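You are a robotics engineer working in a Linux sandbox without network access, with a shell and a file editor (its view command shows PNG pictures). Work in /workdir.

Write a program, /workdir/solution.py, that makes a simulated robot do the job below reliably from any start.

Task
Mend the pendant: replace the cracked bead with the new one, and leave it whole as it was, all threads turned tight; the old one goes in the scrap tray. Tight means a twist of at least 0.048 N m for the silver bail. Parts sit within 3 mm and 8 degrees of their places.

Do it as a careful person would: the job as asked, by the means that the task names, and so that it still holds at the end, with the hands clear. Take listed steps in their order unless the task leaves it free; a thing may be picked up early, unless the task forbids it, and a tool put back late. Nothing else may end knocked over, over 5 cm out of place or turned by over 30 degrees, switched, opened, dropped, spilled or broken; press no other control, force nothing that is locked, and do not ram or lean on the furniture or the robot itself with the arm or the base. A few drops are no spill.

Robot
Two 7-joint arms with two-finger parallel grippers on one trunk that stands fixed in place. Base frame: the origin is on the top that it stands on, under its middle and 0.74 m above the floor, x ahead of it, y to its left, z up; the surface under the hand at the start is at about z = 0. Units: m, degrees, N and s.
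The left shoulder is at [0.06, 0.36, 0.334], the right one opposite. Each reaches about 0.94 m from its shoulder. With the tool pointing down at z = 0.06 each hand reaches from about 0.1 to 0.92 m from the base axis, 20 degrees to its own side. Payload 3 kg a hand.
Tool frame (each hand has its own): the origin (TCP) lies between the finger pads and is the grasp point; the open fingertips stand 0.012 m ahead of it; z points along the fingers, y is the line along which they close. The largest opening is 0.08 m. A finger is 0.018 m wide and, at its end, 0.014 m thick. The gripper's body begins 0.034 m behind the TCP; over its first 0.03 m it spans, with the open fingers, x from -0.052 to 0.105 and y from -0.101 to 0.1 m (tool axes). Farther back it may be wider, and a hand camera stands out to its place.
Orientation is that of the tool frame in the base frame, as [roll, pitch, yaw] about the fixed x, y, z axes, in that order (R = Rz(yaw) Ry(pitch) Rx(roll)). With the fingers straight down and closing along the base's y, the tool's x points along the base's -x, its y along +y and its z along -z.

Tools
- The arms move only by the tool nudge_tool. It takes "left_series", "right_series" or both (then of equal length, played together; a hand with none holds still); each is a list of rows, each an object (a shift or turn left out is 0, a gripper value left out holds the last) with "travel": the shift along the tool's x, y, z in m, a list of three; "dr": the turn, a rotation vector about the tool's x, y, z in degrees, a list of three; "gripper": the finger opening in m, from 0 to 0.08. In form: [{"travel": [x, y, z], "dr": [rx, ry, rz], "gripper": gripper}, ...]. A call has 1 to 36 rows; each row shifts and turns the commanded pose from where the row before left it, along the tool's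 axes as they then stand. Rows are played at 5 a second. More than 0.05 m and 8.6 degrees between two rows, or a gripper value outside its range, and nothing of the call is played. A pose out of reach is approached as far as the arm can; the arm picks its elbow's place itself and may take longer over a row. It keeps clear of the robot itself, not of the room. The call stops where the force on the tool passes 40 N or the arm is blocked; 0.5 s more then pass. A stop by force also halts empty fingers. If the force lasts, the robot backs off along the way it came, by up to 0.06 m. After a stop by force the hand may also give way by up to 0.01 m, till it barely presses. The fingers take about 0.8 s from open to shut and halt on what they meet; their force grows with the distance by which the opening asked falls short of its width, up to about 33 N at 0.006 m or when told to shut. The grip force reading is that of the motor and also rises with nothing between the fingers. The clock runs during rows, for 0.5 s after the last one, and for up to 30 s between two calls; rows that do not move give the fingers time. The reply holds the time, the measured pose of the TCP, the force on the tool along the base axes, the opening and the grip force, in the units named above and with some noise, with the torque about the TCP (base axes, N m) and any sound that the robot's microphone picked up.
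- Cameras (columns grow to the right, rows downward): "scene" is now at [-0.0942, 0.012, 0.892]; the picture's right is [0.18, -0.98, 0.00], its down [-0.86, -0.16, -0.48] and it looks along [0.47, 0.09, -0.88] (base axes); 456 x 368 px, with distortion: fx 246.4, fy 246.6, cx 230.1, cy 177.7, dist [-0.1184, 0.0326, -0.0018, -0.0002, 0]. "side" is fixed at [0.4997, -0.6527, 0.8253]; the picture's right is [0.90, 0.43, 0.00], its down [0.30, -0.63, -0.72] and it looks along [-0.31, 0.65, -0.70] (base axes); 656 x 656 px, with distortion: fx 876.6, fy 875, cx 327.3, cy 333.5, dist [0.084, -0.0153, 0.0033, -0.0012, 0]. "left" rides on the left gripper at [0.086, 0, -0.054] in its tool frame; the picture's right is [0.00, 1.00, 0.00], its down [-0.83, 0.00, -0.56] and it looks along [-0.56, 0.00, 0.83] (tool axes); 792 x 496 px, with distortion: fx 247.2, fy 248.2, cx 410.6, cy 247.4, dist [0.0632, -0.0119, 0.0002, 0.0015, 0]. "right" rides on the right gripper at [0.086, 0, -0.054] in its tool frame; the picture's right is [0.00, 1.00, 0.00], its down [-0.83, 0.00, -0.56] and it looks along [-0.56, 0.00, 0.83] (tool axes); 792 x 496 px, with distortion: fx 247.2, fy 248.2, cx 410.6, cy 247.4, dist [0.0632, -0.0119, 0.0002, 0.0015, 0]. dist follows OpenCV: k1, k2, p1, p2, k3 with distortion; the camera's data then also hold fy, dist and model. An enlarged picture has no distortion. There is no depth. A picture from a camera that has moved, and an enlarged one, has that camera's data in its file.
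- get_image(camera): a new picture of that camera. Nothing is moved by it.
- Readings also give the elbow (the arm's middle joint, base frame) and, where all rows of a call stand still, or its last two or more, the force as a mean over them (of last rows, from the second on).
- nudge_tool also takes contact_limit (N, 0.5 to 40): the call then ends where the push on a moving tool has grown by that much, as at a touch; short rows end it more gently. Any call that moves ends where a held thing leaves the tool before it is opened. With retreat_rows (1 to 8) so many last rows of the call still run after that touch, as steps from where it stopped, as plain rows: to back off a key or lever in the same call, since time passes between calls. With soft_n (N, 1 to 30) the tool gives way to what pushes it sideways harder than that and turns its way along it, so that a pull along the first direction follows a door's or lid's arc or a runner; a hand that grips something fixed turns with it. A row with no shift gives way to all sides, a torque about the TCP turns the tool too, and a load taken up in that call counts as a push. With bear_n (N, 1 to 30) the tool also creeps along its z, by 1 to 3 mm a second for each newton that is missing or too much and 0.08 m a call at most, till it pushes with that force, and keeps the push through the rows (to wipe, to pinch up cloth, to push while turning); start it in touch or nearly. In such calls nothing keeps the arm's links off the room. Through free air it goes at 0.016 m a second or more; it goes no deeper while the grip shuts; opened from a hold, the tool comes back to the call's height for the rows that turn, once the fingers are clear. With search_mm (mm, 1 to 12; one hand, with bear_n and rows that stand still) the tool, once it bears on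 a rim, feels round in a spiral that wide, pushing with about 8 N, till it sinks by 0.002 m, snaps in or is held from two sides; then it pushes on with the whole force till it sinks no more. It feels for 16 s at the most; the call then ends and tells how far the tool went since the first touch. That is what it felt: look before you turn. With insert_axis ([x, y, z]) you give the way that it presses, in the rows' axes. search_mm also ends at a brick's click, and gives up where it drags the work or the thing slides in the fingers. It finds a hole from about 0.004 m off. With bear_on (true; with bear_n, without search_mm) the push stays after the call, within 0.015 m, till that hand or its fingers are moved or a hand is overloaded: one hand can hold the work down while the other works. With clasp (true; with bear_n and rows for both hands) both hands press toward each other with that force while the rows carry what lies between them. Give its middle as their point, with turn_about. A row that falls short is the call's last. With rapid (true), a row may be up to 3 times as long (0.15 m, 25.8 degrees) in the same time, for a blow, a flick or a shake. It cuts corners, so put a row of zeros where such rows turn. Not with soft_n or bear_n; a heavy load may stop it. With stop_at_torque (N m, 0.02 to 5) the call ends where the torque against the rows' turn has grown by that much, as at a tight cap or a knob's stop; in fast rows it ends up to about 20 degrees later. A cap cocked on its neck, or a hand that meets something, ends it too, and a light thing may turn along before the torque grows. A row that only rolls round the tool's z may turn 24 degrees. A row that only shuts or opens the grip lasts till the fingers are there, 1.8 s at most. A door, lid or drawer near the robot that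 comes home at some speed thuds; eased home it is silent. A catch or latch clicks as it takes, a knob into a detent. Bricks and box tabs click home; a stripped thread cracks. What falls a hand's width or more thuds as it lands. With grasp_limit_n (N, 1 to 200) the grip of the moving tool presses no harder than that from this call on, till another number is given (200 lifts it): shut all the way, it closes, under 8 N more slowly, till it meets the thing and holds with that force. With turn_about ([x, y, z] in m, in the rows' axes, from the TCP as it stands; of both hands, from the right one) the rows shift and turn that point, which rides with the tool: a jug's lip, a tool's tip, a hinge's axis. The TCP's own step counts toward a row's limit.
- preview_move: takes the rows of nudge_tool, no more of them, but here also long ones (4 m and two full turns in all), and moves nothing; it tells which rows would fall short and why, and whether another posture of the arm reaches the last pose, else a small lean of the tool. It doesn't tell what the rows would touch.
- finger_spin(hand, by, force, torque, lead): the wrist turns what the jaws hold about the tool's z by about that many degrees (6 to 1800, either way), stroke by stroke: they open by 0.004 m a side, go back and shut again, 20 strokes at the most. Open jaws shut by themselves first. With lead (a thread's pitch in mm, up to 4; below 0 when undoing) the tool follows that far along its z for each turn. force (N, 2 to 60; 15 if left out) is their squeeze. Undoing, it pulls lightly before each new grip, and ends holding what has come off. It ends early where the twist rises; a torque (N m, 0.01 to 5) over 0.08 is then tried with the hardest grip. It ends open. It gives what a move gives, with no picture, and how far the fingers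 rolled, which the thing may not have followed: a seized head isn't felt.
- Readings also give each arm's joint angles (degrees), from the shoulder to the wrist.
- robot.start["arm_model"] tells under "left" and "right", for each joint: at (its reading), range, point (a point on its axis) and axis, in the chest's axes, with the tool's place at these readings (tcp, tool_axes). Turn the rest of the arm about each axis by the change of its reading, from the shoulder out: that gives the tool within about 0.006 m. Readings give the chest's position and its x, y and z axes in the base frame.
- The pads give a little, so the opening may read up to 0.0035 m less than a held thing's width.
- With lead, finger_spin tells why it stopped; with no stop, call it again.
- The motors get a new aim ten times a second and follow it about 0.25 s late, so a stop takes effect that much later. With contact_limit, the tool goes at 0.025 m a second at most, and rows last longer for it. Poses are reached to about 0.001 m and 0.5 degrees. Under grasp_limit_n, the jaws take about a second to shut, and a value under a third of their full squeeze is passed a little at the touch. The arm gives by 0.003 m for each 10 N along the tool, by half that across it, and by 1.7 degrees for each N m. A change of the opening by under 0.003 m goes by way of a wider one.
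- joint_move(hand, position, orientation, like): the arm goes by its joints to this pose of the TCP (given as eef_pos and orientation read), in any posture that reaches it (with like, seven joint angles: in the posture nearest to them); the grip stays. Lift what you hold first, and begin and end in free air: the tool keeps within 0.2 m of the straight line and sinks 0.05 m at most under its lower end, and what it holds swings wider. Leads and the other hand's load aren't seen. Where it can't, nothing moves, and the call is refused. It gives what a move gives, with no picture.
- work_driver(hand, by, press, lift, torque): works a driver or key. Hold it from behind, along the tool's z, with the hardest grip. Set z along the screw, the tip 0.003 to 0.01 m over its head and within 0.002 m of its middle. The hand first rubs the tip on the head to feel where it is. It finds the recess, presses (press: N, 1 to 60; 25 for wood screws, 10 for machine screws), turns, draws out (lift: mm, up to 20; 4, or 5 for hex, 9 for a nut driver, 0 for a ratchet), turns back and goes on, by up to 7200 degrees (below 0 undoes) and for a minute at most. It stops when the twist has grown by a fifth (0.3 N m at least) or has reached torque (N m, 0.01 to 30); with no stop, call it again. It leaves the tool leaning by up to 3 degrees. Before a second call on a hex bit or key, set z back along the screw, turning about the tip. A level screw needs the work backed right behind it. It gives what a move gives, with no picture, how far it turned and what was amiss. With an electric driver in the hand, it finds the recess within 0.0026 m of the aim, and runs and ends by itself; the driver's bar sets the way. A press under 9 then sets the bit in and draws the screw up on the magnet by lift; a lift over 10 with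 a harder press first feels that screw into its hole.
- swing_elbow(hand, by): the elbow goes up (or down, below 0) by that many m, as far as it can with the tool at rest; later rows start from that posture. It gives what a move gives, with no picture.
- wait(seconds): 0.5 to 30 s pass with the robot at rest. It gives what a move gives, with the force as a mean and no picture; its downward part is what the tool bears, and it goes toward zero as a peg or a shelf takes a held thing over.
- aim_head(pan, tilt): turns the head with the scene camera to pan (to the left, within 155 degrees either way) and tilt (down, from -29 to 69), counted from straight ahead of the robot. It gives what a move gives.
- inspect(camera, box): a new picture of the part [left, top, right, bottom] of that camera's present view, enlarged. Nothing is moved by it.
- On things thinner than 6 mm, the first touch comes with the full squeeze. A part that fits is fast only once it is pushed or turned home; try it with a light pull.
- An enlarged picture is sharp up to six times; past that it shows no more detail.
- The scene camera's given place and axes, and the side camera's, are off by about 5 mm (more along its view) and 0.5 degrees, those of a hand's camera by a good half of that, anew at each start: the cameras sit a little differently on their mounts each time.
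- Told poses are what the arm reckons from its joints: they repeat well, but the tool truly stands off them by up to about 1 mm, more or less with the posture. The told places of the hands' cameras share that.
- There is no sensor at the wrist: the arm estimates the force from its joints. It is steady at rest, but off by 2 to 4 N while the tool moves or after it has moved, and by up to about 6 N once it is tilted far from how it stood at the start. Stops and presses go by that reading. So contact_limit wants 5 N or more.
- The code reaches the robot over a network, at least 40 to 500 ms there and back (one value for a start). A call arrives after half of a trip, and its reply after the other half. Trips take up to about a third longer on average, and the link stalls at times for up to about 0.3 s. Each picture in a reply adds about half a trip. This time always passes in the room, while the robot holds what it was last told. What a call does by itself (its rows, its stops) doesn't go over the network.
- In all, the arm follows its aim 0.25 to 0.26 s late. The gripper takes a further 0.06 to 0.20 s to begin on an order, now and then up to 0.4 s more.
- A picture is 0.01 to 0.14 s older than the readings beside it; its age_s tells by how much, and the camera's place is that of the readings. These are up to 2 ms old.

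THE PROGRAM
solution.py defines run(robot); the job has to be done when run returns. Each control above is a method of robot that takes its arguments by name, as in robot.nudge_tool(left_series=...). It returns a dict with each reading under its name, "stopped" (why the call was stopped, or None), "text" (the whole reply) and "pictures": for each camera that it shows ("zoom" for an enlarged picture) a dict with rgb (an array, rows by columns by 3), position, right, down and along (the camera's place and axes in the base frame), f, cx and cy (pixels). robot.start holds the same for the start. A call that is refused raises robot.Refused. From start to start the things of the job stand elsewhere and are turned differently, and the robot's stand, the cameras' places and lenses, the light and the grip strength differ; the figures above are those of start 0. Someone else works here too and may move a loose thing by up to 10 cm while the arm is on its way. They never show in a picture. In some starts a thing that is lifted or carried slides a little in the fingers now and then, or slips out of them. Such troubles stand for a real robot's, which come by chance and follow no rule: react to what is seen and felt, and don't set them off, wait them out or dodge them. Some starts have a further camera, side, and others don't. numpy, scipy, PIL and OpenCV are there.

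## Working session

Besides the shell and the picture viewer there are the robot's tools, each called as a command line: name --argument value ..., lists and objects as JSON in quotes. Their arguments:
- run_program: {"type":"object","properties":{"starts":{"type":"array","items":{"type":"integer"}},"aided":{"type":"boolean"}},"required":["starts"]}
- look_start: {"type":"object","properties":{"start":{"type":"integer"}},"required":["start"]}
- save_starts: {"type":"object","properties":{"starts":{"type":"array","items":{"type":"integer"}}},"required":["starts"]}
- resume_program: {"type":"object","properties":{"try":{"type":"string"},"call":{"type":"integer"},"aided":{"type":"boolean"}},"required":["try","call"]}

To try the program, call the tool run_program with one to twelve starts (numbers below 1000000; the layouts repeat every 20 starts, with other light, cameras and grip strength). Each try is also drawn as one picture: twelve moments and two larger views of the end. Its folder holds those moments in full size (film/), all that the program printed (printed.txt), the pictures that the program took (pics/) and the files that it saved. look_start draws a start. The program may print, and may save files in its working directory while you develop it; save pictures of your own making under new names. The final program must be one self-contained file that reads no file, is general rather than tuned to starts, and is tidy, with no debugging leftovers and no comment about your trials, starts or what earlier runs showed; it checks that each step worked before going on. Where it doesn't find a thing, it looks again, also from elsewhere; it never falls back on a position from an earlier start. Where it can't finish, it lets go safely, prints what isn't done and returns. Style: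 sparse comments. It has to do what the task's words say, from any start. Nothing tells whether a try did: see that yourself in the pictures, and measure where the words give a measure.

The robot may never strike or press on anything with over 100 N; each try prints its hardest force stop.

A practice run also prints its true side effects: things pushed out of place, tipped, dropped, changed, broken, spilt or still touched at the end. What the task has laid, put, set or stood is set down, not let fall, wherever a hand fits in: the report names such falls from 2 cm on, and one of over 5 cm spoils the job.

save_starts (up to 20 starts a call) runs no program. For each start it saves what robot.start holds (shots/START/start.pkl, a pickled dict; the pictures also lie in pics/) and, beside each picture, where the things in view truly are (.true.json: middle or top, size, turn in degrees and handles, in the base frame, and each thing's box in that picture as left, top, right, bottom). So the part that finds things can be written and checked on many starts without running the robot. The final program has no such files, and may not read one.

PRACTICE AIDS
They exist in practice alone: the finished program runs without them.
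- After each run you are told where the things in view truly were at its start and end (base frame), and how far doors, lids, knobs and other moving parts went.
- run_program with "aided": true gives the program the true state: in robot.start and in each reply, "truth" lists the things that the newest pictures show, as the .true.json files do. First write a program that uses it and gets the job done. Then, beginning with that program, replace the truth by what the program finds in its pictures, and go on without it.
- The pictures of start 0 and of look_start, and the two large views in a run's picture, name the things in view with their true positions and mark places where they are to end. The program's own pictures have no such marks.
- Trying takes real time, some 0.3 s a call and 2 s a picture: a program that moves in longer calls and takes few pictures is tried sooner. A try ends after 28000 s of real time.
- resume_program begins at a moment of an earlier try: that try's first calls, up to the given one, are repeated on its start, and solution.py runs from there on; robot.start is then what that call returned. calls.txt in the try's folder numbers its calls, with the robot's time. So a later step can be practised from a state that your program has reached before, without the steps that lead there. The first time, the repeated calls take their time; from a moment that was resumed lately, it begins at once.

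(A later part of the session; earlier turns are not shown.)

```bash
cd /workdir/dev; cat m_fit.py m_shapes.py m_survey.py; cat m_debug.py; cat build.py; cat ed.py; cat x_drop.py
```

```text
# ---------------------------------------------------------------- pictures

class View:
    """A picture taken from origin; the rows of axes are its right, down and along."""

    def __init__(self, picture, origin, axes, blinds=()):
        self.rgb, self.origin, self.axes = picture["rgb"], origin, axes
        self.focal = np.array([picture["f"], picture.get("fy", picture["f"])])
        self.centre = np.array([picture["cx"], picture["cy"]])
        self.dist = picture.get("dist")
        self.slopes = {}
        self.covers = [polygon(self.project(cloud))[1:] for cloud in blinds]

    def project(self, points):
        d = (points - self.origin) @ self.axes.T
        flat = d[..., :2] / np.maximum(d[..., 2:], 1e-3)
        if self.dist is not None:
            r2 = np.minimum((flat ** 2).sum(-1, keepdims=True), 4.0)
            bend = np.array([self.dist[3], self.dist[2]])
            flat = flat * (1 + self.dist[0] * r2 + self.dist[1] * r2 ** 2 + 2 * flat @ bend[:, None]) + r2 * bend
        return flat * self.focal + self.centre

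    def inside(self, pixels, margin=3):
        return ((pixels > margin) & (pixels < np.array(self.rgb.shape[1::-1]) - margin)).all(-1)

    def scale(self, point):
        """Pixels per metre there."""
        return self.focal[0] / max((point - self.origin) @ self.axes[2], 0.02)

    def edges(self, pixels, normals, blur):
        """The step in colour across the normals, less that along them."""
        if blur not in self.slopes:
            smooth = cv2.GaussianBlur(np.sqrt(self.rgb.astype(np.float32) + 4), (0, 0), blur)
            self.slopes[blur] = [cv2.Sobel(smooth, -1, dx, 1 - dx, scale=blur * 2.5 / 8) for dx in (1, 0)]
        gx, gy = (sample(g, pixels) for g in self.slopes[blur])
        nx, ny = normals.T.astype(np.float32)[:, :, None]
        return np.linalg.norm(gx * nx + gy * ny, axis=-1) - np.linalg.norm(gx * ny - gy * nx, axis=-1)


def polygon(pixels):
    """The convex hull: which points, where they are, and each side's outward normal."""
    order = cv2.convexHull(pixels.astype(np.float32), returnPoints=False)[:, 0]
    corners = pixels[order]
    return order, corners, unit((np.roll(corners, -1, 0) - corners)[:, ::-1] * [1, -1] + 1e-9)


def sample(image, pixels):
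    return cv2.remap(image, pixels.astype(np.float32), None, cv2.INTER_LINEAR)


def saturate(step):
    step = np.maximum(step, 0)
    return step / (step + 0.8)


# ---------------------------------------------------------------- fitting shapes to pictures

def turned(profile, sides=40):
    """Points on a body of revolution about z; the profile is (radius, z) in mm."""
    angles = np.linspace(0, 2 * np.pi, sides, endpoint=False)
    return np.vstack([np.c_[r * np.cos(angles), r * np.sin(angles), np.full(sides, z)] for r, z in profile]) / 1000


def outline(view, shapes, pos, axes, spacing=0.0006):
    """Points on the outlines of convex shapes, each of which hides the later ones, and their normals."""
    points, normals, covers = [], [], list(view.covers)
    for cloud in shapes:
        order, corners, outward = polygon(view.project(cloud @ axes.T + pos))
        length = np.linalg.norm(np.roll(corners, -1, 0) - corners, axis=1) + 1e-9
        ends = np.cumsum(length)
        total = ends[-1] if len(order) > 2 else ends[0]
        count = int(np.clip(total / (spacing * view.scale(pos)), 6, 120))
        at = (np.arange(count) + 0.5) * total / count
        i = np.searchsorted(ends, at)
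        rest = ((ends[i] - at) / length[i])[:, None]
        spots = cloud[order[i]] * rest + cloud[np.roll(order, -1)[i]] * (1 - rest)
        pixels = view.project(spots @ axes.T + pos)
        shown = np.ones(count, bool)
        for cover, facing in covers:
            shown &= ((pixels[:, None] - cover) * facing).sum(-1).max(1) > 1.5
        points.append(spots[shown])
        normals.append(outward[i][shown])
        if len(order) > 2:
            covers.append((corners, outward))
    return np.vstack(points), np.vstack(normals)


def search(views, shapes, pos, axes, offsets, step):
    """The best of the offsets from pos, and its score."""
    total = np.zeros(len(offsets))
    for view in views:
        points, normals = outline(view, shapes, pos, axes, 2 * step)
        pixels = view.project(points @ axes.T + pos + offsets[:, None])
        blur = max(round(0.5 * step * view.scale(pos)), 1)
        total += saturate(view.edges(pixels, normals, blur)).mean(1)
    return pos + offsets[total.argmax()], total.max() / len(views)


def grid(spread, step, frame=np.eye(3)):
    ticks = [np.arange(-round(s / step), round(s / step) + 1) * step for s in spread]
    return np.stack(np.meshgrid(*ticks), -1).reshape(-1, 3) @ frame.T


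def refine(views, shapes, pos, axes, freedom, frame=np.eye(3), prior=None):
    """Pulls the outlines onto the edges. freedom: how far pos (m) and axes (rad) may go along frame."""
    freedom = np.asarray(freedom, float)
    state = np.r_[frame.T @ (pos - (pos if prior is None else prior)), 0, 0, 0]
    base, upright = pos - frame @ state[:3], axes

    def pose(s):
        return base + frame @ s[:3], Rotation.from_rotvec(frame @ s[3:]).as_matrix() @ upright

    for reach in (0.0008, 0.0005, 0.0003, 0.0003, 0.0003):
        pos, axes = pose(state)
        rows, gaps, weights, scores = [], [], [], []
        for view in views:
            points, normals = outline(view, shapes, pos, axes)
            pixels, scale = view.project(points @ axes.T + pos), view.scale(pos)
            ticks = np.linspace(-1, 1, 25)
            span = max(reach * scale, 2.0)
            steps = view.edges(pixels + span * ticks[:, None, None] * normals, normals, 1.5)
            best = (steps * np.exp(-ticks[:, None] ** 2)).argmax(0)
            weight = saturate(steps[best, np.arange(len(best))]) * view.inside(pixels) / (1 + (3 * ticks[best]) ** 2)
            moved = [pose(state + 1e-4 * e) for e in np.eye(6)]
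            rows.append(np.array([((view.project(points @ r.T + p) - pixels) * normals).sum(1) for p, r in moved]).T
                        / (1e-4 * scale))
            gaps.append(span * ticks[best] / scale)
            weights.append(weight)
            scores.append(saturate(steps[10:15].max(0))[view.inside(pixels)].sum() / len(best))
        rows, gaps, weights = np.vstack(rows), np.concatenate(gaps), np.concatenate(weights) / 0.0002 ** 2
        stiffness = 1 / np.maximum(freedom, 1e-7) ** 2
        state = state + np.linalg.solve(rows.T * weights @ rows + np.diag(stiffness),
                                        rows.T * weights @ gaps - stiffness * state)
    return (*pose(state), np.mean(scores))


def pad_edges(opening):
    lines = np.array([[(-8.5, 1, -5.55), (-8.5, 7.5, -5.55)], [(8, 2, 10.25), (8, 8.5, 10.25)],
                      [(8.5, 9.45, -4.5), (8.5, 9.45, 9)], [(-7.5, 8.15, -5.55), (7.5, 8.15, -5.55)],
                      [(-8.5, 0, -5), (-8.5, 0, 0)]]) / 1000 + [0, opening / 2, 0]
    return [*lines, *(lines * [1, -1, 1])]


def pad_blocks(opening):
    block = box_points((-0.009, opening / 2 - 0.0008, -0.006), (0.009, opening / 2 + 0.015, 0.0115), 1.0)
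    return [block, block * [1, -1, 1]]


def bead_shapes(radius, height):
    """The mouth of the bore, the liner's rim and the rounded body, about the bead's middle."""
    half = height / 2
    corner = 0.5 * half
    arc = np.radians([0, 20, 40, 60])
    profile = [(radius - corner * (1 - np.cos(a)), s * (half - corner * (1 - np.sin(a)))) for a in arc for s in (1, -1)]
    return [turned([(3.4, half)]), turned([(3.95, half)]), turned(profile)]


BAIL_SHAPES = [turned([(5.95, 5.3)]), turned([(5.95, 5.3), (7.0, 4.3)]), turned([(7.5, 1.8)]),
               turned([(7.5, 1.8), (7.5, -5.2)])]
PIN_SHAPES = [turned([(0.9, 0), (1.6, -0.4), (1.95, -1.1)], 20), turned([(2.0, -1.1), (2.0, -6.2)], 20)]
RING_SHAPES = [turned([(4.5 + 1.1 * np.cos(a), 1.1 * np.sin(a)) for a in np.linspace(-1.5, 1.5, 9)], 24)[:, [0, 2, 1]]
               + 0.0098 * UP]


# ---------------------------------------------------------------- maps of the table

CELL = 0.0015
TONE_SPREAD = np.array([0.2, 0.22, 0.35])
AREA = np.stack(np.meshgrid(np.arange(0.04, 0.54, CELL), np.arange(-0.42, 0.42, CELL), indexing="ij"), -1)


def tones(rgb):
    """Redness, blueness and brightness, on log scales."""
    r, g, b = np.moveaxis(np.log(np.asarray(rgb, np.float32) + 4), -1, 0)
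    return np.stack([r - g, b - g, (r + g + b) / 3], -1)


def from_above(view, height):
    """The tones of the plane at that height, and where the picture shows it."""
    points = np.dstack([AREA, np.full(AREA.shape[:2], height)])
    pixels = view.project(points)
    shown = view.inside(pixels) & (unit(points - view.origin) @ view.axes[2] > 0.45)
    return cv2.GaussianBlur(tones(sample(view.rgb, pixels)), (0, 0), 0.8), shown


def disc(radius):
    return cv2.getStructuringElement(cv2.MORPH_ELLIPSE, (2 * round(radius / CELL) + 1,) * 2)


def patches(mask, thin=0.003):
    """The places of the cells in each sizeable patch of the mask, the largest first."""
    labels, count = ndimage.label(cv2.morphologyEx(mask.astype(np.uint8), cv2.MORPH_OPEN, disc(thin)))
    sizes = np.bincount(labels.ravel())[1:]
    return [AREA[labels == i + 1].astype(np.float32) for i in np.argsort(-sizes)[:6] if sizes[i] > 400]


def board_tone(view):
    tone, shown = from_above(view, BOARD_Z)
    blue = np.where(shown, np.minimum(tone[..., 1], 0.15 - tone[..., 0]), -1)
    window = (round(0.14 / CELL), round(0.3 / CELL))
    i, j = np.unravel_index(ndimage.uniform_filter(blue, window, mode="constant", cval=-1).argmax(), blue.shape)
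    near = (np.abs(AREA - AREA[i, j]) < [0.07, 0.15]).all(-1)
    return np.median(tone[near & shown], 0)


def find_board(view, base):
    tone, shown = from_above(view, BOARD_Z)
    for cells in patches(shown & (np.linalg.norm((tone - base) * [1, 1, 0.15], axis=-1) < 0.24)):
        centre, sides, turn = cv2.minAreaRect(cells)
        if abs(min(sides) - 0.2) < 0.03 and abs(max(sides) - 0.4) < 0.04:
            return Slab(np.array(centre), turn, np.array(sides) / 2 + 0.006)


def find_tray(view, base):
    tone, shown = from_above(view, 0.018)
    tone -= base
    for cells in patches(shown & (tone[..., 0] > 0.6) & (tone[..., 0] + tone[..., 1] > 0.16), 0.0015):
        centre, sides, turn = cv2.minAreaRect(cells)
        if 0.062 < min(sides) and max(sides) < 0.1 and len(cells) * CELL ** 2 > 0.5 * np.prod(sides):
            return Slab(np.array(centre), turn, np.full(2, 0.0375))


def find_vice(view, base):
    tone, shown = from_above(view, VICE_Z)
    grey = shown * np.exp(-(((tone - base - [0.12, -0.27, 0.05]) / [0.2, 0.17, 0.8]) ** 2).sum(-1))
    inner, outer = (cv2.filter2D(grey, -1, k / k.sum()) for k in (disc(VICE_RADIUS), disc(1.4 * VICE_RADIUS)))
    match = 2 * (inner - outer) * (AREA[..., 0] < 0.33)
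    if match.max() > 0.25:
        return np.r_[AREA[np.unravel_index(match.argmax(), match.shape)], VICE_Z]


def find_leaflet(view, base):
    """The edge on which it stands, as a flat slab."""
    tone, shown = from_above(view, 0.0)
    paper = shown & ((tone - base) @ [-1, 1, 0.3] > -0.47) & (tone[..., 2] > base[2] + 0.6)
    for cells in patches(ndimage.binary_fill_holes(paper), 0.0015)[:1]:
        corners = cv2.approxPolyDP(cv2.convexHull(cells), 0.006, True)[:, 0].astype(float)
        sides = np.roll(corners, -1, 0) - corners
        i = (-sides[:, 1] - 0.5 * np.abs(sides[:, 0])).argmax()
        if np.linalg.norm(sides[i]) > 0.15:
            return Slab(corners[i] + sides[i] / 2, azimuth(sides[i]) + 90, np.array([0, np.linalg.norm(sides[i]) / 2]))


def blobs(view, base, part):
    """How much each place looks like the part: a spot of about its colour that is no blend of its two sides."""
    tone, shown = from_above(view, BOARD_Z + part.radius)
    spot = disc(0.7 * part.radius)
    tone = (tone - base) / TONE_SPREAD
    middle = cv2.filter2D(tone, -1, spot / spot.sum())
    contrast = 3
    for angle in range(0, 180, 30):
        shift = np.round(heading(angle)[:2] * (part.radius + 0.006) / CELL).astype(int)
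        one, other = (np.roll(tone, side * shift, (0, 1)) - middle for side in (1, -1))
        share = np.clip((one * (one - other)).sum(-1) / (((one - other) ** 2).sum(-1) + 1e-6), 0, 1)
        contrast = np.minimum(contrast, np.linalg.norm(one + share[..., None] * (other - one), axis=-1))
    unlike = np.linalg.norm(middle - np.array(part.tone) / TONE_SPREAD, axis=-1)
    like = contrast / (1 + unlike ** 2 / 3) * ndimage.binary_erosion(shown, iterations=4)
    return ndimage.gaussian_filter(like, 0.002 / CELL)


# ================================================================ development only
import pickle, time, re
np.set_printoptions(precision=4, suppress=True, linewidth=220, floatmode='fixed')
TRUTH, SHOTS, NOW = {}, [], {'t': 0, 'tag': ''}
NAMES = {'bail': 'silver bail'}
class Spy:
    def __init__(self, robot): self._r = robot; self.start = robot.start; self.Refused = robot.Refused; self._see(robot.start)
    def _see(self, r):
        for t in r.get('truth', []) or []:
            if 'centre' in t: TRUTH[t['name']] = dict(t, at=r.get('time'))
        NOW['t'] = r.get('time', NOW['t'])
    def __getattr__(self, name):
        f = getattr(self._r, name)
        def call(**k):
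            r = f(**k); self._see(r)
            if name == 'preview_move':
                if 'every row' not in r['text']: say('preview', r['text'][:170])
                return r
            snd = re.findall(r'(?:sound|heard)[^;]*', r['text'], re.I)
            if snd: say('SOUND', snd)
            if name == 'finger_spin' and TRUTH: self._see(self._r.get_image(camera=k['hand'])); say('  after spin', TRUTH['silver bail']['yaw'], 'vice', TRUTH.get('pendant vice', {}).get('yaw'))
            if r.get('stopped') or name in ('finger_spin', 'swing_elbow', 'joint_move'):
                s = k.get('hand') or ('left' if 'left_series' in k else 'right')
                say(name, {a: b for a, b in k.items() if 'series' not in a}, r[s + '_eef_pos'], r[s + '_contact_force'], 'w', r[s + '_width'], 'rolled', r.get('fingers rolled'), '|', str(r.get('stopped'))[:90])
            for s in ('left', 'right'):
                if s + '_elbow' in r and r[s + '_elbow'][2] < 0.49 and s + '_series' in k: say('LOW ELBOW', s, r[s + '_elbow'], r[s + '_eef_pos'])
                if s + '_elbow' in r and abs(r[s + '_elbow'][1]) > 0.44 and (s + '_series' in k or k.get('hand') == s): say('WIDE ELBOW', s, r[s + '_elbow'], r[s + '_eef_pos'], r[s + '_joint angles'][:3])
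            return r
        return call
def say(*a):
    with open('log.txt', 'a') as f: print(f"{NOW['t']:6.1f}", *a, file=f)
def truth_of(part):
    t = TRUTH.get(NAMES.get(part.name, part.name))
    return '' if t is None else f"true {t['centre']} tilt {t['tilt']} yaw {t['yaw']}"
def wrap(owner, name, after=None, before=None):
    f = getattr(owner, name) if isinstance(owner, type) else owner[name]
    def g(*a, **k):
        if before: before(*a, **k)
        r = f(*a, **k)
        if after: after(r, *a, **k)
        return r
    setattr(owner, name, g) if isinstance(owner, type) else owner.__setitem__(name, g)
FITS = []
def _fit(r, views, shapes, pos, *a, **k): FITS.append((r, pos))
wrap(globals(), 'fit_level', _fit)
def last():
    (p, R, s), g = max(FITS, key=lambda f: f[0][2]) if FITS else ((0, 0, 0), 0); n = len(FITS); FITS.clear()
    return f"fit {p} score {s:.2f} moved {np.round((p - g) * 1000, 1).tolist() if n else ''} n={n} up {np.round(R[:, 2], 2).tolist() if n else ''}"
def _look(v, self, *a, **k):
    ok, jpg = cv2.imencode('.png', v.rgb)
    SHOTS.append(dict(t=NOW['t'], tag=NOW['tag'], side=self.side, png=jpg, origin=v.origin, axes=v.axes, focal=v.focal, centre=v.centre, dist=v.dist, pos=self.pos, rot=self.axes, width=self.width, truth=dict(TRUTH), point=a[0] if a else None))
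wrap(Hand, 'look', _look)
wrap(Hand, 'calibrate', lambda r, h: say('calibrate', h.side, r, h.lens))
def _step(j, part, goal): NOW['tag'] = f'{part.name}|{part.state}|{goal}'; say('STEP', part.name, part.state, '->', goal)
wrap(Job, 'step', before=_step)
wrap(Bench, 'survey', lambda r, j: say('survey board', j.board.centre, j.board.half, 'tray', j.tray.centre, 'pin', j.pin, 'leaf', j.leaflet and j.leaflet.centre))
COL = []
_hc = Part.has_colour
def hc(self, view, pos, axes, base):
    pixels = view.project(0.8 * self.shapes[-1] @ axes.T + pos)
    tone = np.median(tones(sample(view.rgb, pixels[None])[0]), 0) - base
    COL[:] = [np.round(tone.astype(float), 2).tolist(), round(float(np.linalg.norm((tone - self.tone) / TONE_SPREAD)), 1)]
    return _hc(self, view, pos, axes, base)
Part.has_colour = hc
def col():
    c = list(COL); COL.clear(); return c
wrap(Bench, 'measure', lambda r, j, part, *a: say('  measure', part.name, r, last(), col(), truth_of(part), 'ring', round(part.facing, 1)))
wrap(Bench, 'sight', lambda r, j, *a: say('  sight', last(), TRUTH.get('pendant vice', {}).get('centre'), truth_of(j.bail)))
wrap(Bench, 'sight_bail', lambda r, j: say('  bail', r, col(), 'ring', round(j.bail.facing, 1), 'vice yaw', TRUTH.get('pendant vice', {}).get('yaw')))
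wrap(Bench, 'scrapped', lambda r, j, v: say('  scrapped', r, j.cracked.pos, truth_of(j.cracked)))
wrap(Bench, 'over_pin', lambda r, j, y: FITS and say('  pin', round(y), last(), TRUTH.get('pendant vice', {}).get('centre')))
wrap(Bench, 'on_seat', lambda r, j, part: say('  on_seat', r, last(), col(), truth_of(part)))
wrap(Job, 'sits_well', lambda r, j, part, v: say('  sits_well', r, last(), j.grasp, truth_of(part), 'tcp', j.hand.pos))
wrap(Job, 'choose', lambda r, j, hand, st, o, th: say('  choose', hand.side, r and (r.pos, round(float(r.yaw)), r.tilt, 'room', round(float(room_for(hand.side, r, o, th)), 2))))
wrap(Job, 'note_grasp', lambda r, j, part, *a: say('  grasp', part.name, 'w', j.hand.width, j.grasp))
wrap(Hand, 'lower', lambda r, h, *a: say('  lower short', round(r * 1000, 1), h.pos, h.read('contact_force').round(1).tolist()))
_run = run
import builtins
def print(*a, **k):
    if 'file' not in k: say('PRINT', *a)
    builtins.print(*a, **k)
def run(robot):
    t = time.time()
    try: (globals().get('experiment') or _run)(Spy(robot))
    finally:
        pickle.dump(SHOTS, open('shots.pkl', 'wb')); builtins.print('sim', NOW['t']); say('END; cpu', round(time.process_time()), 'wall', round(time.time() - t))
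import sys
mods=['m_motion','m_fit','m_shapes','m_survey','m_hand','m_job']
extra=sys.argv[1:]
if extra!=['final']: mods+=['m_debug']+extra
open('/workdir/solution.py','w').write(''.join(open(f'/workdir/dev/{m}.py').read() for m in mods))
def sub(path,*pairs):
    s=open(path).read()
    for a,b in pairs:
        assert s.count(a)==1,(path,a,s.count(a))
        s=s.replace(a,b)
    open(path,'w').write(s)
def between(path,a,b):
    s=open(path).read(); i=s.index(a); return s[i:s.index(b,i)]
J='m_job.py'


# ================================================================ drop test (development only)
import random
JOB = []
_init = Job.__init__
def _i(self, robot): _init(self, robot); JOB.append(self)
Job.__init__ = _i
_play = Hand.play
PLAN = {}
def play(self, rows, **o):
    j = JOB[0]
    held = [p for p in j.parts if p.state == 'held']
    if held and not o and NOW['tag']:
        part = held[0]; name, state, goal = NOW['tag'].split('|')
        key = (name, 'on' if goal in ('pin', 'tight') else 'off')
        z = self.pos[2]; ax = self.axes; p = self.pos.copy()
        if PLAN.get(key):
            mode, v = PLAN[key][0]
            for k, r in enumerate(rows):
                p = p + ax @ np.array(r.get('travel', [0, 0, 0])); ax = ax @ Rotation.from_rotvec(r.get('dr', [0, 0, 0]), degrees=True).as_matrix()
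                if (mode == 'z' and z < v <= p[2]) or (mode == 'xy' and apart(p, self.pos) > v and p[2] > .15):
                    PLAN[key].pop(0)
                    if mode == 'xy':
                        rows = [dict(r) for r in rows[:k + 3]]; rows[max(k - 1, 0)]['gripper'] = self.width + .012
                        _play(self, rows + [{'gripper': 0.0}])
                    else:
                        _play(self, rows[:k + 1])
                        if v > .175:
                            st = self.stance; PLAN_ = dict(PLAN); PLAN.clear()
                            self.move(np.r_[st.pos[:2], .2], st.yaw, 65); PLAN.update(PLAN_)
                        _play(self, [{'gripper': self.width + .012}, {}, {'gripper': 0.0}])
                        if v > .175: self.move(self.pos, st.yaw, 0)
                    self.reply = dict(self.reply, stopped='stopped: the held thing left the tool (INJECTED)')
                    say('DROP', name, self.pos)
                    return False
    return _play(self, rows, **o)
Hand.play = play
def experiment(robot):
    rnd = random.Random(int(abs(robot.start['left_eef_pos'][0] * 1e4 + robot.start['right_eef_pos'][1] * 1e7)))
    names = ['new bead', 'amber bead', 'black bead', 'pink bead']
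    a, b = rnd.sample(names, 2)
    PLAN[a, 'on'] = [('z', .18)]
    PLAN[b, 'on'] = [('xy', rnd.uniform(.02, .08))]
    if rnd.random() < .75: PLAN['bail', 'on'] = [rnd.choice([('z', .18), ('z', .18), ('xy', .04)])]
    else: PLAN['bail', 'off'] = [('z', .165)]
    if rnd.random() < .6: PLAN[rnd.choice(['cracked bead', 'amber bead', 'pink bead', 'black bead']), 'off'] = [('xy', rnd.uniform(.003, .03))]
    say('PLAN', PLAN)
    _run(robot)
```

```bash
cd /workdir/dev; diff <(sed -n '/^class Hand/,/def grip/p' sol_021.py) <(sed -n '/^class Hand/,/def grip/p' m_hand.py); ls ../runs | tail -40; cat odd.py; cat sv.py
```

```text
74a75,82
>     def untwist(self):
>         """Brings the arm into its plain posture."""
>         bearing, joints = azimuth(self.pos[:2] - SHOULDERS[self.side]), self.read("joint angles")
>         like = [-self.sign * bearing, 0, 0, joints[3], 0, joints[5], self.sign * (self.stance.yaw - bearing)]
>         with suppress(self.robot.Refused):
>             self.reply = self.robot.joint_move(hand=self.side, position=self.pos.tolist(), like=np.array(like).tolist(),
>                                                orientation=self.read("orientation").tolist())
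> 
78a87,91
>         twisted = abs(self.read("joint angles")[2]) > 70
>         if twisted or (pos[0] > 0.5) != (self.pos[0] > 0.5):
>             self.go(HUB * [1, self.sign, 1], 0.0, 0.0)
>         if twisted:
>             self.untwist()
92c105
<         self.travel(np.array([0.45, 0.34 * self.sign, 0.41]), 0.0)
---
>         self.travel(HOME * [1, self.sign, 1], 0.0)
021_start27
021_start28
021_start29
021_start30
021_start32
021_start34
021_start36
021_start37
021_start38
022_start40
022_start41
022_start42
022_start43
022_start45
022_start46
022_start47
022_start48
022_start49
022_start50
022_start51
022_start53
023_start43
024_start43
025_start43
026_start43
027_start40
028_start40
029_start40
030_start40
030_start41
030_start42
030_start43
030_start44
030_start45
030_start46
030_start47
030_start48
030_start50
030_start51
030_start53
import sys,re,glob
# prints the unusual lines of logs
for f in sorted(glob.glob(f'/workdir/runs/{sys.argv[1]}*/log.txt'),key=lambda f:int(re.search(r'start(\d+)',f)[1])):
    print('==',f.split('/')[-2]); steps=[]
    for l in open(f):
        l=l.rstrip(); m=re.search(r'score (\d\.\d+)',l); mv=re.search(r'moved \[([-\d.]+), ([-\d.]+)',l)
        odd=any(k in l for k in('False','None [','PRINT','LOW','WIDE','DROP','joint_move','preview','swing','left the tool','blocked','END')) or l.endswith('None') and 'finger_spin' not in l and ' pin ' not in l
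        if m and float(m[1])<.54: odd=True
        if mv and max(abs(float(mv[1])),abs(float(mv[2])))>(1.0 if 'sits_well' in l or ' pin ' in l else 3.5): odd=True
        r=re.search(r"'room', ([\d.]+)",l)
        if r and float(r[1])<.45: odd=True
        s=re.search(r'lower short ([-\d.]+)',l)
        if s and float(s[1])>2 and 'tray' not in steps[-1]: odd=True
        if 'STEP' in l:
            k=l[12:]
            if k in steps and 'bail pin' not in k or 'lost' in k: odd=True
            steps.append(k)
        if 'mended' in l or 'END' in l or 'STEP bail' in l or 'swing' in l or 'LOW ELBOW' in l and ' 0.2' in l.split('] [')[-1][6:12]: odd=False
        if 'SOUND' in l: odd=True
        if odd: print(re.sub(r' +',' ',l)[:int(sys.argv[2]) if len(sys.argv)>2 else 230])
import pickle,sys,numpy as np,cv2,time
np.set_printoptions(precision=4,suppress=True,linewidth=200)
for m in ('m_motion','m_fit','m_shapes','m_survey','m_hand','m_job'): exec(open(f'/workdir/dev/{m}.py').read())
def shots(run): return pickle.load(open(f'/workdir/runs/{run}/shots.pkl','rb'))
def mk(d):
    p=dict(rgb=cv2.imdecode(d['png'],1),f=d['focal'][0],fy=d['focal'][1],cx=d['centre'][0],cy=d['centre'][1],dist=d['dist'])
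    return View(p,d['origin'],d['axes'],[b@d['rot'].T+d['pos'] for b in pad_blocks(d['width'])])
def at(run,t,k=0): return [d for d in shots(run) if abs(d['t']-t)<.06][k]
def draw(view,items=(),k=.5,text='',gamma=.7):
    im=(255*(view.rgb[:,:,::-1]/255.)**gamma).astype('uint8'); im=cv2.resize(im,(int(792*k),int(496*k)),interpolation=cv2.INTER_AREA); k=im.shape[1]/view.rgb.shape[1]
    for shapes,pos,axes,colour in items:
        P,N=outline(view,shapes,pos,axes); px=(view.project(P@axes.T+pos)+.5)*k-.5
        for p in px: cv2.circle(im,(int(round(p[0]*8)),int(round(p[1]*8))),6,colour,-1,cv2.LINE_AA,3)
    im=im[::-1,::-1].copy(); cv2.putText(im,text,(3,14),0,.45,(0,255,255),1); return im
def sheet(ims,cols,name='a'):
    ims=list(ims)
    while len(ims)%cols: ims.append(np.zeros_like(ims[0]))
    cv2.imwrite(f'/workdir/dev/{name}.png',np.vstack([np.hstack(ims[i:i+cols]) for i in range(0,len(ims),cols)]))
G=(0,255,0); RED=(0,0,255); I3=np.eye(3)
```

```bash
cd /workdir/dev; grep -h -E "WIDE|joint_move" ../runs/030_*/log.txt | cut -c1-200 | head -50; echo; for r in 023_start43 024_start43 025_start43 026_start43 027_start40 028_start40 029_start40; do echo == $r; tail -25 ../runs/$r/log.txt | cut -c1-220; done; cat x_elbow.py
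```

```text
 388.3 joint_move {'hand': 'left', 'position': [0.4195, 0.0517, 0.3595], 'like': [40.615729144725286, 0.0, 0.0, 129.4, 0.0, 66.0, 40.81572914472529], 'orientation': [180.0, 0.1, -179.8]} [0.4193, 0.05
 494.3 WIDE ELBOW left [0.2141, 0.481, 0.5949] [0.4205, 0.0499, 0.3599] [-60.8, 40.8, 114.3]
 499.4 joint_move {'hand': 'left', 'position': [0.4205, 0.0499, 0.3599], 'like': [40.701925800454894, 0.0, 0.0, 126.8, 0.0, 76.5, 40.8019258004549], 'orientation': [179.7, 0.0, -179.9]} [0.4203, 0.049
 790.7 joint_move {'hand': 'left', 'position': [0.4205, 0.0496, 0.3603], 'like': [40.72931801643745, 0.0, 0.0, 128.7, 0.0, 66.7, 40.7289689493465], 'orientation': [179.8, -0.1, 180.0]} [0.4202, 0.0494
 388.0 joint_move {'hand': 'left', 'position': [0.4203, 0.0488, 0.361], 'like': [40.817981908439755, 0.0, 0.0, 128.1, 0.0, 68.9, 40.91658562518949], 'orientation': [179.6, -0.2, -179.9]} [0.4204, 0.04
 640.3 joint_move {'hand': 'left', 'position': [0.4208, 0.05, 0.3605], 'like': [40.669230141594745, 0.0, 0.0, 128.4, 0.0, 67.7, 40.369230141594734], 'orientation': [-180.0, -0.3, 179.7]} [0.421, 0.05,
 763.2 joint_move {'hand': 'left', 'position': [0.419, 0.0505, 0.3587], 'like': [40.765183727527344, 0.0, 0.0, 129.5, 0.0, 65.8, 40.86500919451353], 'orientation': [-179.9, 0.1, -179.9]} [0.419, 0.050
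 799.1 joint_move {'hand': 'left', 'position': [0.4196, 0.0508, 0.3595], 'like': [40.690401539747555, 0.0, 0.0, 129.1, 0.0, 66.3, 40.99040153974758], 'orientation': [180.0, -0.1, -179.7]} [0.4195, 0.0

== 023_start43
 678.6 END; cpu 1 wall 0
== 024_start43
 678.6 END; cpu 0 wall 2
== 025_start43
 684.0 PRINT home 0.2 tcp [0.2560 0.0520 0.3370] elbow [0.1320 0.5100 0.6150] side 0.141 [-81.5000  41.2000 143.4000 148.7000 -24.9000  68.4000  78.9000]
 686.0 nudge_tool {} [0.2643, 0.065, 0.3393] [0.3, 0.1, -0.5] w 0.0302 rolled None | stopped in row 3 (left hand): the arm was blocked (forearm on something outside); the comm
 686.0 PRINT home 0.4 tcp [0.2640 0.0650 0.3390] elbow [0.1090 0.5130 0.6180] side 0.127 [-88.2000  40.9000 147.4000 149.6000 -22.2000  68.1000  74.6000]
 687.9 nudge_tool {} [0.2691, 0.0722, 0.3402] [0.5, 1.2, -0.1] w 0.0302 rolled None | stopped in row 2 (left hand): the arm was blocked (forearm on something outside); the comm
 687.9 PRINT home 0.6 tcp [0.2690 0.0720 0.3400] elbow [0.0930 0.5110 0.6220] side 0.115 [-93.1000  40.1000 150.6000 150.0000 -20.1000  67.8000  71.3000]
 689.8 nudge_tool {} [0.2745, 0.0802, 0.3407] [-0.6, 0.5, 0.1] w 0.0302 rolled None | stopped in row 3 (left hand): the arm was blocked (forearm on something outside); the comm
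 689.8 PRINT home 0.8 tcp [0.2740 0.0800 0.3410] elbow [0.0770 0.5080 0.6250] side 0.104 [-97.8000  39.6000 153.5000 150.3000 -18.1000  67.7000  68.3000]
 692.0 nudge_tool {} [0.2802, 0.0871, 0.3418] [0.7, 1.0, 0.4] w 0.0302 rolled None | stopped in row 3 (left hand): the arm was blocked (forearm on something outside); the comm
 692.0 PRINT home 1 tcp [0.2800 0.0870 0.3420] elbow [0.0630 0.5060 0.6260] side 0.094 [-102.0000   39.4000  156.0000  150.6000  -16.4000   67.5000   65.5000]
 694.0 PRINT at 0 0 tcp [ 0.2090 -0.0000  0.3200] elbow [0.1360 0.4600 0.6360] side 0.108 [-74.9000  33.1000 145.0000 147.1000 -20.7000  62.5000  84.6000]
 696.3 PRINT at 0 0 tcp [ 0.2710 -0.1590  0.3200] elbow [0.0810 0.2620 0.6450] side -0.017 [-61.8000  -4.5000 128.7000 116.9000   4.0000  60.3000  65.1000]
 699.8 nudge_tool {} [0.2971, 0.0784, 0.3179] [-0.2, 0.4, 0.5] w 0.0302 rolled None | stopped in row 11 (left hand): the arm was blocked (forearm on something outside); the com
 699.8 PRINT at 0 0 tcp [0.2970 0.0780 0.3180] elbow [0.1090 0.5070 0.6220] side 0.132 [-90.2000  38.8000 143.1000 150.2000 -24.7000  64.9000  70.2000]
 703.0 PRINT at -70 0 tcp [ 0.3000 -0.0500  0.3200] elbow [0.1580 0.3910 0.6440] side 0.1 [-59.7000  21.9000 123.1000 132.8000 -20.9000  61.1000   5.8000]
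 705.7 PRINT at -15 0 tcp [ 0.2100 -0.0190  0.1900] elbow [0.1240 0.3560 0.6540] side 0.058 [-66.9000  13.9000 133.2000 153.4000 -17.1000  37.4000  65.8000]
 707.8 PRINT at -47 15 tcp [0.2240 0.1190 0.1900] elbow [0.1550 0.4820 0.6220] side 0.147 [-77.4000  34.8000 127.0000 162.2000 -27.8000  60.1000  30.1000]
 709.2 PRINT at -45 15 tcp [0.2260 0.0700 0.1910] elbow [0.1620 0.4250 0.6370] side 0.121 [-67.4000  26.3000 123.2000 155.8000 -21.3000  56.4000  31.1000]
 711.1 PRINT at -23 0 tcp [0.1440 0.0310 0.1890] elbow [0.1340 0.4210 0.6460] side 0.087 [-71.6000  26.3000 142.1000 164.8000 -25.3000  39.2000  70.8000]
 716.4 PRINT at -179 0 tcp [ 0.1250 -0.0670  0.1900] elbow [0.2030 0.3310 0.6260] side 0.137 [-22.2000  25.3000 100.7000 147.3000 -37.0000  44.2000 -71.1000]
 722.0 PRINT at -15 0 tcp [ 0.2100 -0.0200  0.1900] elbow [0.1320 0.3580 0.6530] side 0.066 [-62.1000  14.8000 128.0000 153.1000 -18.7000  37.6000  66.7000]
 724.1 PRINT at -8 0 tcp [ 0.1160 -0.1060  0.1900] elbow [0.0710 0.2800 0.6500] side 0.001 [-48.1000   0.4000 131.1000 142.5000  -0.3000  37.9000  75.6000]
 727.3 PRINT at -8 0 tcp [ 0.1170 -0.1040  0.0590] elbow [0.1950 0.2000 0.5850] side 0.114 [ 34.4000  27.8000  42.1000 139.5000 -45.7000  26.3000 107.8000]
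 729.4 PRINT at -8 0 tcp [ 0.1160 -0.1060  0.1910] elbow [0.0440 0.2780 0.6500] side -0.025 [ -0.9000  -4.6000  84.6000 142.6000   7.2000  38.0000  69.7000]
 731.6 PRINT at -15 0 tcp [ 0.2100 -0.0190  0.1900] elbow [-0.0040  0.3050  0.6490] side -0.08 [ 14.2000 -16.8000  57.1000 153.0000  22.9000  38.6000  37.2000]
 731.6 END; cpu 1 wall 46
== 026_start43
 678.6 PRINT start 678.6 tcp [0.21, 0.0, 0.32] elbow [0.162, 0.466, 0.626] side 0.135 [-67.8, 36.1, 138.5, 146.7, -25.4, 64.2, 88.3]
 680.9 PRINT hover 680.9 tcp [0.211, -0.02, 0.22] elbow [0.157, 0.391, 0.644] side 0.101 [-59.1, 22.5, 125.6, 151.3, -26.2, 45.4, 72.5]
 685.4 PRINT chest axes: [[1.0, 0.0, 0.0], [0.0, 1.0, 0.0], [0.0, 0.0, 1.0]] None
 685.4 PRINT untwisted 685.4 tcp [0.211, -0.02, 0.22] elbow [0.059, 0.354, 0.661] side -0.003 [65.9, -13.7, 2.7, 152.3, 0.6, 41.6, 52.9]
 687.3 PRINT at 0 0 687.3 tcp [0.21, 0.001, 0.32] elbow [0.02, 0.422, 0.652] side -0.013 [62.5, -27.5, 4.6, 148.3, 2.7, 58.8, 65.0]
 690.0 PRINT at 0 0 690.0 tcp [0.38, 0.081, 0.36] elbow [0.043, 0.408, 0.657] side 0.025 [52.7, -22.9, -10.5, 137.8, -4.7, 65.1, 45.2]
 693.1 PRINT at 0 0 693.1 tcp [0.449, 0.339, 0.41] elbow [-0.011, 0.477, 0.631] side 0.113 [40.7, -36.3, -30.5, 136.6, -18.0, 76.4, 19.7]
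 696.3 PRINT at 0 0 696.3 tcp [0.379, 0.08, 0.36] elbow [0.044, 0.411, 0.656] side 0.028 [54.3, -23.2, -11.9, 138.1, -5.2, 64.7, 45.6]
 698.8 PRINT at 0 0 698.8 tcp [0.21, 0.0, 0.32] elbow [0.023, 0.421, 0.653] side -0.011 [63.3, -27.1, 3.9, 147.9, 1.9, 59.1, 65.8]
 701.1 PRINT at 0 0 701.1 tcp [0.269, -0.16, 0.32] elbow [0.098, 0.27, 0.646] side 0.002 [61.4, 2.9, 6.8, 116.8, -0.4, 60.5, 68.0]
 704.1 PRINT at 0 0 704.1 tcp [0.358, 0.081, 0.319] elbow [0.037, 0.408, 0.656] side 0.019 [51.8, -23.7, -8.2, 144.9, -3.9, 58.5, 46.2]
 707.2 PRINT at -70 0 707.2 tcp [0.301, -0.051, 0.32] elbow [0.076, 0.347, 0.66] side 0.007 [66.2, -11.3, -6.4, 133.2, -1.3, 58.3, -9.2]
 709.9 PRINT at -15 0 709.9 tcp [0.21, -0.02, 0.19] elbow [0.068, 0.333, 0.659] side -0.002 [66.1, -9.7, 2.4, 153.7, 0.8, 35.8, 53.0]
 712.0 PRINT at -47 15 712.0 tcp [0.224, 0.12, 0.19] elbow [0.052, 0.414, 0.656] side 0.024 [64.8, -23.6, -11.2, 163.8, -2.9, 54.1, 10.1]
 713.9 PRINT at -23 0 713.9 tcp [0.145, 0.03, 0.19] elbow [0.035, 0.395, 0.658] side -0.015 [69.2, -21.9, 7.3, 165.4, 4.8, 36.6, 48.8]
 719.2 PRINT at -179 0 719.2 tcp [0.126, -0.067, 0.19] elbow [0.073, 0.312, 0.657] side 0.005 [89.5, -6.0, -8.5, 149.5, -1.3, 36.2, -96.6]
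 721.6 PRINT at -179 0 721.6 tcp [0.125, -0.066, 0.06] elbow [0.087, 0.198, 0.617] side 0.002 [80.2, 15.5, 0.9, 149.2, -1.9, 15.7, -96.0]
 723.8 PRINT at -179 0 723.8 tcp [0.125, -0.066, 0.19] elbow [0.065, 0.312, 0.657] side -0.002 [77.7, -6.1, 3.7, 149.8, 0.8, 36.1, -98.2]
 729.3 PRINT at -15 0 729.3 tcp [0.211, -0.02, 0.189] elbow [0.062, 0.329, 0.659] side -0.01 [59.0, -9.6, 9.7, 153.6, 2.8, 35.7, 51.3]
 730.4 PRINT chest axes: [[1.0, 0.0, 0.0], [0.0, 1.0, 0.0], [0.0, 0.0, 1.0]] None
 730.4 PRINT untwisted 730.4 tcp [0.211, -0.02, 0.189] elbow [0.067, 0.331, 0.659] side -0.004 [64.4, -9.5, 4.1, 153.7, 1.2, 35.7, 52.4]
 730.4 END; cpu 1 wall 50
== 027_start40
 174.4 calibrate left True [ 0.0853 -0.0008 -0.0515]
 177.6 survey board [ 0.1900 -0.0188] [0.1005 0.2002] tray [0.2267 0.1230] pin [ 0.2110 -0.0180  0.1400] leaf [ 0.4150 -0.0203]
 186.9   sight fit [ 0.2105 -0.0196  0.1429] score 0.66 moved [-0.5, -1.6, 0.9] n=1 up [-0.0, -0.0, 1.0] [0.21, -0.02, 0.074] true [0.21, -0.02, 0.148] tilt 0 yaw 10.0
 186.9   bail 0.1429385058071871 [[0.2, -0.36, 0.29], 0.6] ring 9.9 vice yaw -90.0
 192.5   lower short -1.0 [ 0.2108 -0.0194  0.1499] [-2.5, -1.5, 0.0]
 192.5 PRINT height 0.1429385058071871
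 196.3 PRINT gripped [0.2108, -0.0195, 0.15] [-2.5, -1.3, 0.6] 0.0143 [0.21, -0.02, 0.148] 10.0 [0.21, -0.02, 0.074] -90.0
 198.4 nudge_tool {'contact_limit': 5} [0.2108, -0.0193, 0.15] [-1.5, -1.5, 1.1] w 0.0143 rolled None | stopped in row 3 (left hand): the force on the tool changed by as much as was asked; the c
 198.4 PRINT False stopped in row 3 (left hand): the force on the tool changed by as much as was asked; the commanded pose now lies on the row's line, as far along as the tool got
 199.9 PRINT lifted [0.2108, -0.0193, 0.15] [-1.3, -1.7, 1.0] 0.0143 [0.21, -0.02, 0.148] 10.0 [0.21, -0.02, 0.074] -90.0
 199.9 END; cpu 3 wall 61
== 028_start40
 217.1   after spin 131.0 vice -90.0
 217.1 finger_spin {'hand': 'left', 'by': 120, 'force': 15, 'lead': 0.8} [0.2105, -0.0199, 0.151] [-0.3, -2.0, 0.5] w 0.0231 rolled 120.0 | None
 217.1 PRINT 120 [0.2105, -0.0199, 0.151] [-0.3, -2.0, 0.5] 0.0231 [0.21, -0.02, 0.148] 131.0 tilt 0 vice -90.0 ['fingers rolled: 120.0', 'strokes: 2']
 226.5   after spin -139.0 vice -90.0
 226.5 finger_spin {'hand': 'left', 'by': -90, 'force': 15, 'lead': -0.8} [0.2108, -0.0195, 0.1513] [1.4, -1.5, -1.6] w 0.0231 rolled -90.0 | None
 226.5 PRINT -90 [0.2108, -0.0195, 0.1513] [1.4, -1.5, -1.6] 0.0231 [0.21, -0.02, 0.148] -139.0 tilt 0 vice -90.0 ['fingers rolled: -90.0', 'strokes: 2']
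 235.8   after spin -48.0 vice -90.0
 235.8 finger_spin {'hand': 'left', 'by': -90, 'force': 15, 'lead': -0.8} [0.2098, -0.0192, 0.1512] [1.3, -1.1, -1.9] w 0.0231 rolled -90.0 | None
 235.8 PRINT -90 [0.2098, -0.0192, 0.1512] [1.3, -1.1, -1.9] 0.0231 [0.21, -0.02, 0.148] -48.0 tilt 0 vice -90.0 ['fingers rolled: -90.0', 'strokes: 2']
 245.3   after spin 42.0 vice -90.0
 245.3 finger_spin {'hand': 'left', 'by': -90, 'force': 15, 'lead': -0.8} [0.2101, -0.0199, 0.1513] [0.7, -2.1, -1.3] w 0.0231 rolled -90.0 | None
 245.3 PRINT -90 [0.2101, -0.0199, 0.1513] [0.7, -2.1, -1.3] 0.0231 [0.21, -0.02, 0.148] 42.0 tilt 0 vice -90.0 ['fingers rolled: -90.0', 'strokes: 2']
 267.3   after spin 130.0 vice -90.0
 267.3 finger_spin {'hand': 'left', 'by': -90, 'force': 15, 'lead': -0.8} [0.21, -0.0192, 0.1517] [0.3, -2.2, -2.6] w 0.0227 rolled -90.0 | None
 267.3 PRINT -90 [0.21, -0.0192, 0.1517] [0.3, -2.2, -2.6] 0.0227 [0.21, -0.019, 0.148] 130.0 tilt 0 vice -90.0 ['fingers rolled: -90.0', 'strokes: 2']
 282.6   after spin -140.0 vice -90.0
 282.6 finger_spin {'hand': 'left', 'by': -90, 'force': 15, 'lead': -0.8} [0.2104, -0.0193, 0.1521] [0.9, -0.7, -1.6] w 0.0231 rolled -90.0 | None
 282.6 PRINT -90 [0.2104, -0.0193, 0.1521] [0.9, -0.7, -1.6] 0.0231 [0.21, -0.019, 0.148] -140.0 tilt 0 vice -90.0 ['fingers rolled: -90.0', 'strokes: 2']
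 304.3   after spin -50.0 vice -90.0
 304.3 finger_spin {'hand': 'left', 'by': -90, 'force': 15, 'lead': -0.8} [0.2101, -0.0196, 0.1515] [-0.3, 0.1, -1.0] w 0.0238 rolled -90.0 | None
 304.3 PRINT -90 [0.2101, -0.0196, 0.1515] [-0.3, 0.1, -1.0] 0.0238 [0.21, -0.02, 0.148] -50.0 tilt 0 vice -90.0 ['fingers rolled: -90.0', 'strokes: 2']
 318.7   after spin 40.0 vice -90.0
 318.7 finger_spin {'hand': 'left', 'by': -90, 'force': 15, 'lead': -0.8} [0.2095, -0.0193, 0.1516] [-0.9, -1.7, -1.5] w 0.0231 rolled -90.0 | None
 318.7 PRINT -90 [0.2095, -0.0193, 0.1516] [-0.9, -1.7, -1.5] 0.0231 [0.21, -0.019, 0.148] 40.0 tilt 0 vice -90.0 ['fingers rolled: -90.0', 'strokes: 2']
 318.7 END; cpu 3 wall 350
== 029_start40
 174.4 calibrate left True [ 0.0853 -0.0008 -0.0515]
 177.6 survey board [ 0.1900 -0.0188] [0.2002 0.1005] tray [0.2267 0.1222] pin [ 0.2110 -0.0195  0.1400] leaf [ 0.4157 -0.0203]
 187.0   sight fit [ 0.2103 -0.0195  0.1429] score 0.67 moved [-0.7, 0.0, 0.9] n=1 up [-0.0, 0.0, 1.0] [0.21, -0.02, 0.074] true [0.21, -0.02, 0.148] tilt 0 yaw 10.0
 187.0   bail 0.1429047074133685 [[0.2, -0.37, 0.41], 0.3] ring 9.9 vice yaw -90.0
 192.5   lower short 0.2 [ 0.2098 -0.0195  0.1511] [-2.2, -0.8, 0.0]
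 192.5 PRINT height 0.1429047074133685
 194.0 PRINT open [0.2098, -0.0195, 0.1512] [-2.3, -0.6, 0.3] 0.028 [0.21, -0.02, 0.148] 10.0 tilt 0 vice [0.21, -0.02, 0.074] -90.0
 198.5 PRINT gripped [0.2098, -0.0193, 0.1512] [-1.9, -0.8, 0.8] 0.014 [0.21, -0.02, 0.148] 10.0 tilt 0 vice [0.21, -0.02, 0.074] -90.0
 201.9 PRINT 0 [0.2098, -0.0193, 0.1512] [-1.2, -1.2, 0.7] 0.014 [0.21, -0.02, 0.148] 10.0 tilt 0 vice [0.21, -0.02, 0.074] -90.0
 205.3 PRINT 1 [0.2098, -0.0194, 0.1521] [-1.2, -1.2, 0.4] 0.014 [0.21, -0.02, 0.149] 10.0 tilt 0 vice [0.21, -0.02, 0.074] -90.0
 208.8 PRINT 2 [0.21, -0.0194, 0.1531] [-1.1, -0.6, -0.4] 0.014 [0.21, -0.02, 0.15] 10.0 tilt 0 vice [0.21, -0.02, 0.074] -90.0
 212.2 PRINT 3 [0.2099, -0.0194, 0.154] [-1.9, -0.9, -1.5] 0.014 [0.21, -0.02, 0.151] 10.0 tilt 0 vice [0.21, -0.02, 0.074] -90.0
 215.6 PRINT 4 [0.2099, -0.0194, 0.154] [-1.6, -1.4, -1.0] 0.014 [0.21, -0.02, 0.151] 10.0 tilt 0 vice [0.21, -0.02, 0.074] -90.0
 219.1 PRINT 5 [0.2099, -0.0195, 0.155] [-2.0, -0.9, -1.1] 0.014 [0.21, -0.02, 0.152] 10.0 tilt 0 vice [0.21, -0.02, 0.074] -90.0
 222.6 PRINT 6 [0.2101, -0.0193, 0.1558] [-1.6, -1.3, -3.1] 0.014 [0.21, -0.02, 0.153] 10.0 tilt 0 vice [0.21, -0.02, 0.074] -90.0
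 222.6 END; cpu 3 wall 127


def experiment(robot):
    robot.start = dict(robot.start, pictures=robot.get_image(camera='left')['pictures'])
    h = Hand(robot, 'left')
    def rep(tag):
        e = h.read('elbow'); s = SHOULDERS['left']; d = unit(h.pos[:2] - s)
        print(tag, h.reply['time'], 'tcp', h.pos.round(3).tolist(), 'elbow', e.round(3).tolist(), 'side', round(float(d[0] * (e[1] - s[1]) - d[1] * (e[0] - s[0])), 3), h.read('joint angles').tolist())
    def untwist():
        q = h.read('joint angles'); az = azimuth(h.pos[:2] - SHOULDERS[h.side])
        like = [-h.sign * az, 0, 0, q[3], 0, q[5], h.sign * (h.stance.yaw - az)]
        try:
            h.reply = robot.joint_move(hand=h.side, position=h.pos.tolist(), orientation=h.read('orientation').tolist(), like=[float(v) for v in like])
            print(h.reply['text'][-300:].split('\n')[-1], h.reply['stopped'])
        except robot.Refused as e: print('refused', e)
        rep('untwisted')
    rep('start')
    h.move(np.array([.21, -.02, .22]), -15, 0); rep('hover')
    untwist()
    for p, y, t in (((.21, 0, .32), 0, 0), ((.38, .08, .36), 0, 0), ((.45, .34, .41), 0, 0), ((.38, .08, .36), 0, 0), ((.21, 0, .32), 0, 0), ((.27, -.16, .32), 0, 0), ((.36, .08, .32), 0, 0), ((.3, -.05, .32), -70, 0), ((.21, -.02, .19), -15, 0), ((.225, .12, .19), -47, 15), ((.145, .03, .19), -23, 0), ((.125, -.067, .19), -179, 0), ((.125, -.067, .06), -179, 0), ((.125, -.067, .19), -179, 0), ((.21, -.02, .19), -15, 0)):
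        h.move(np.array(p), y, t); rep(f'at {y} {t}')
    untwist()
```

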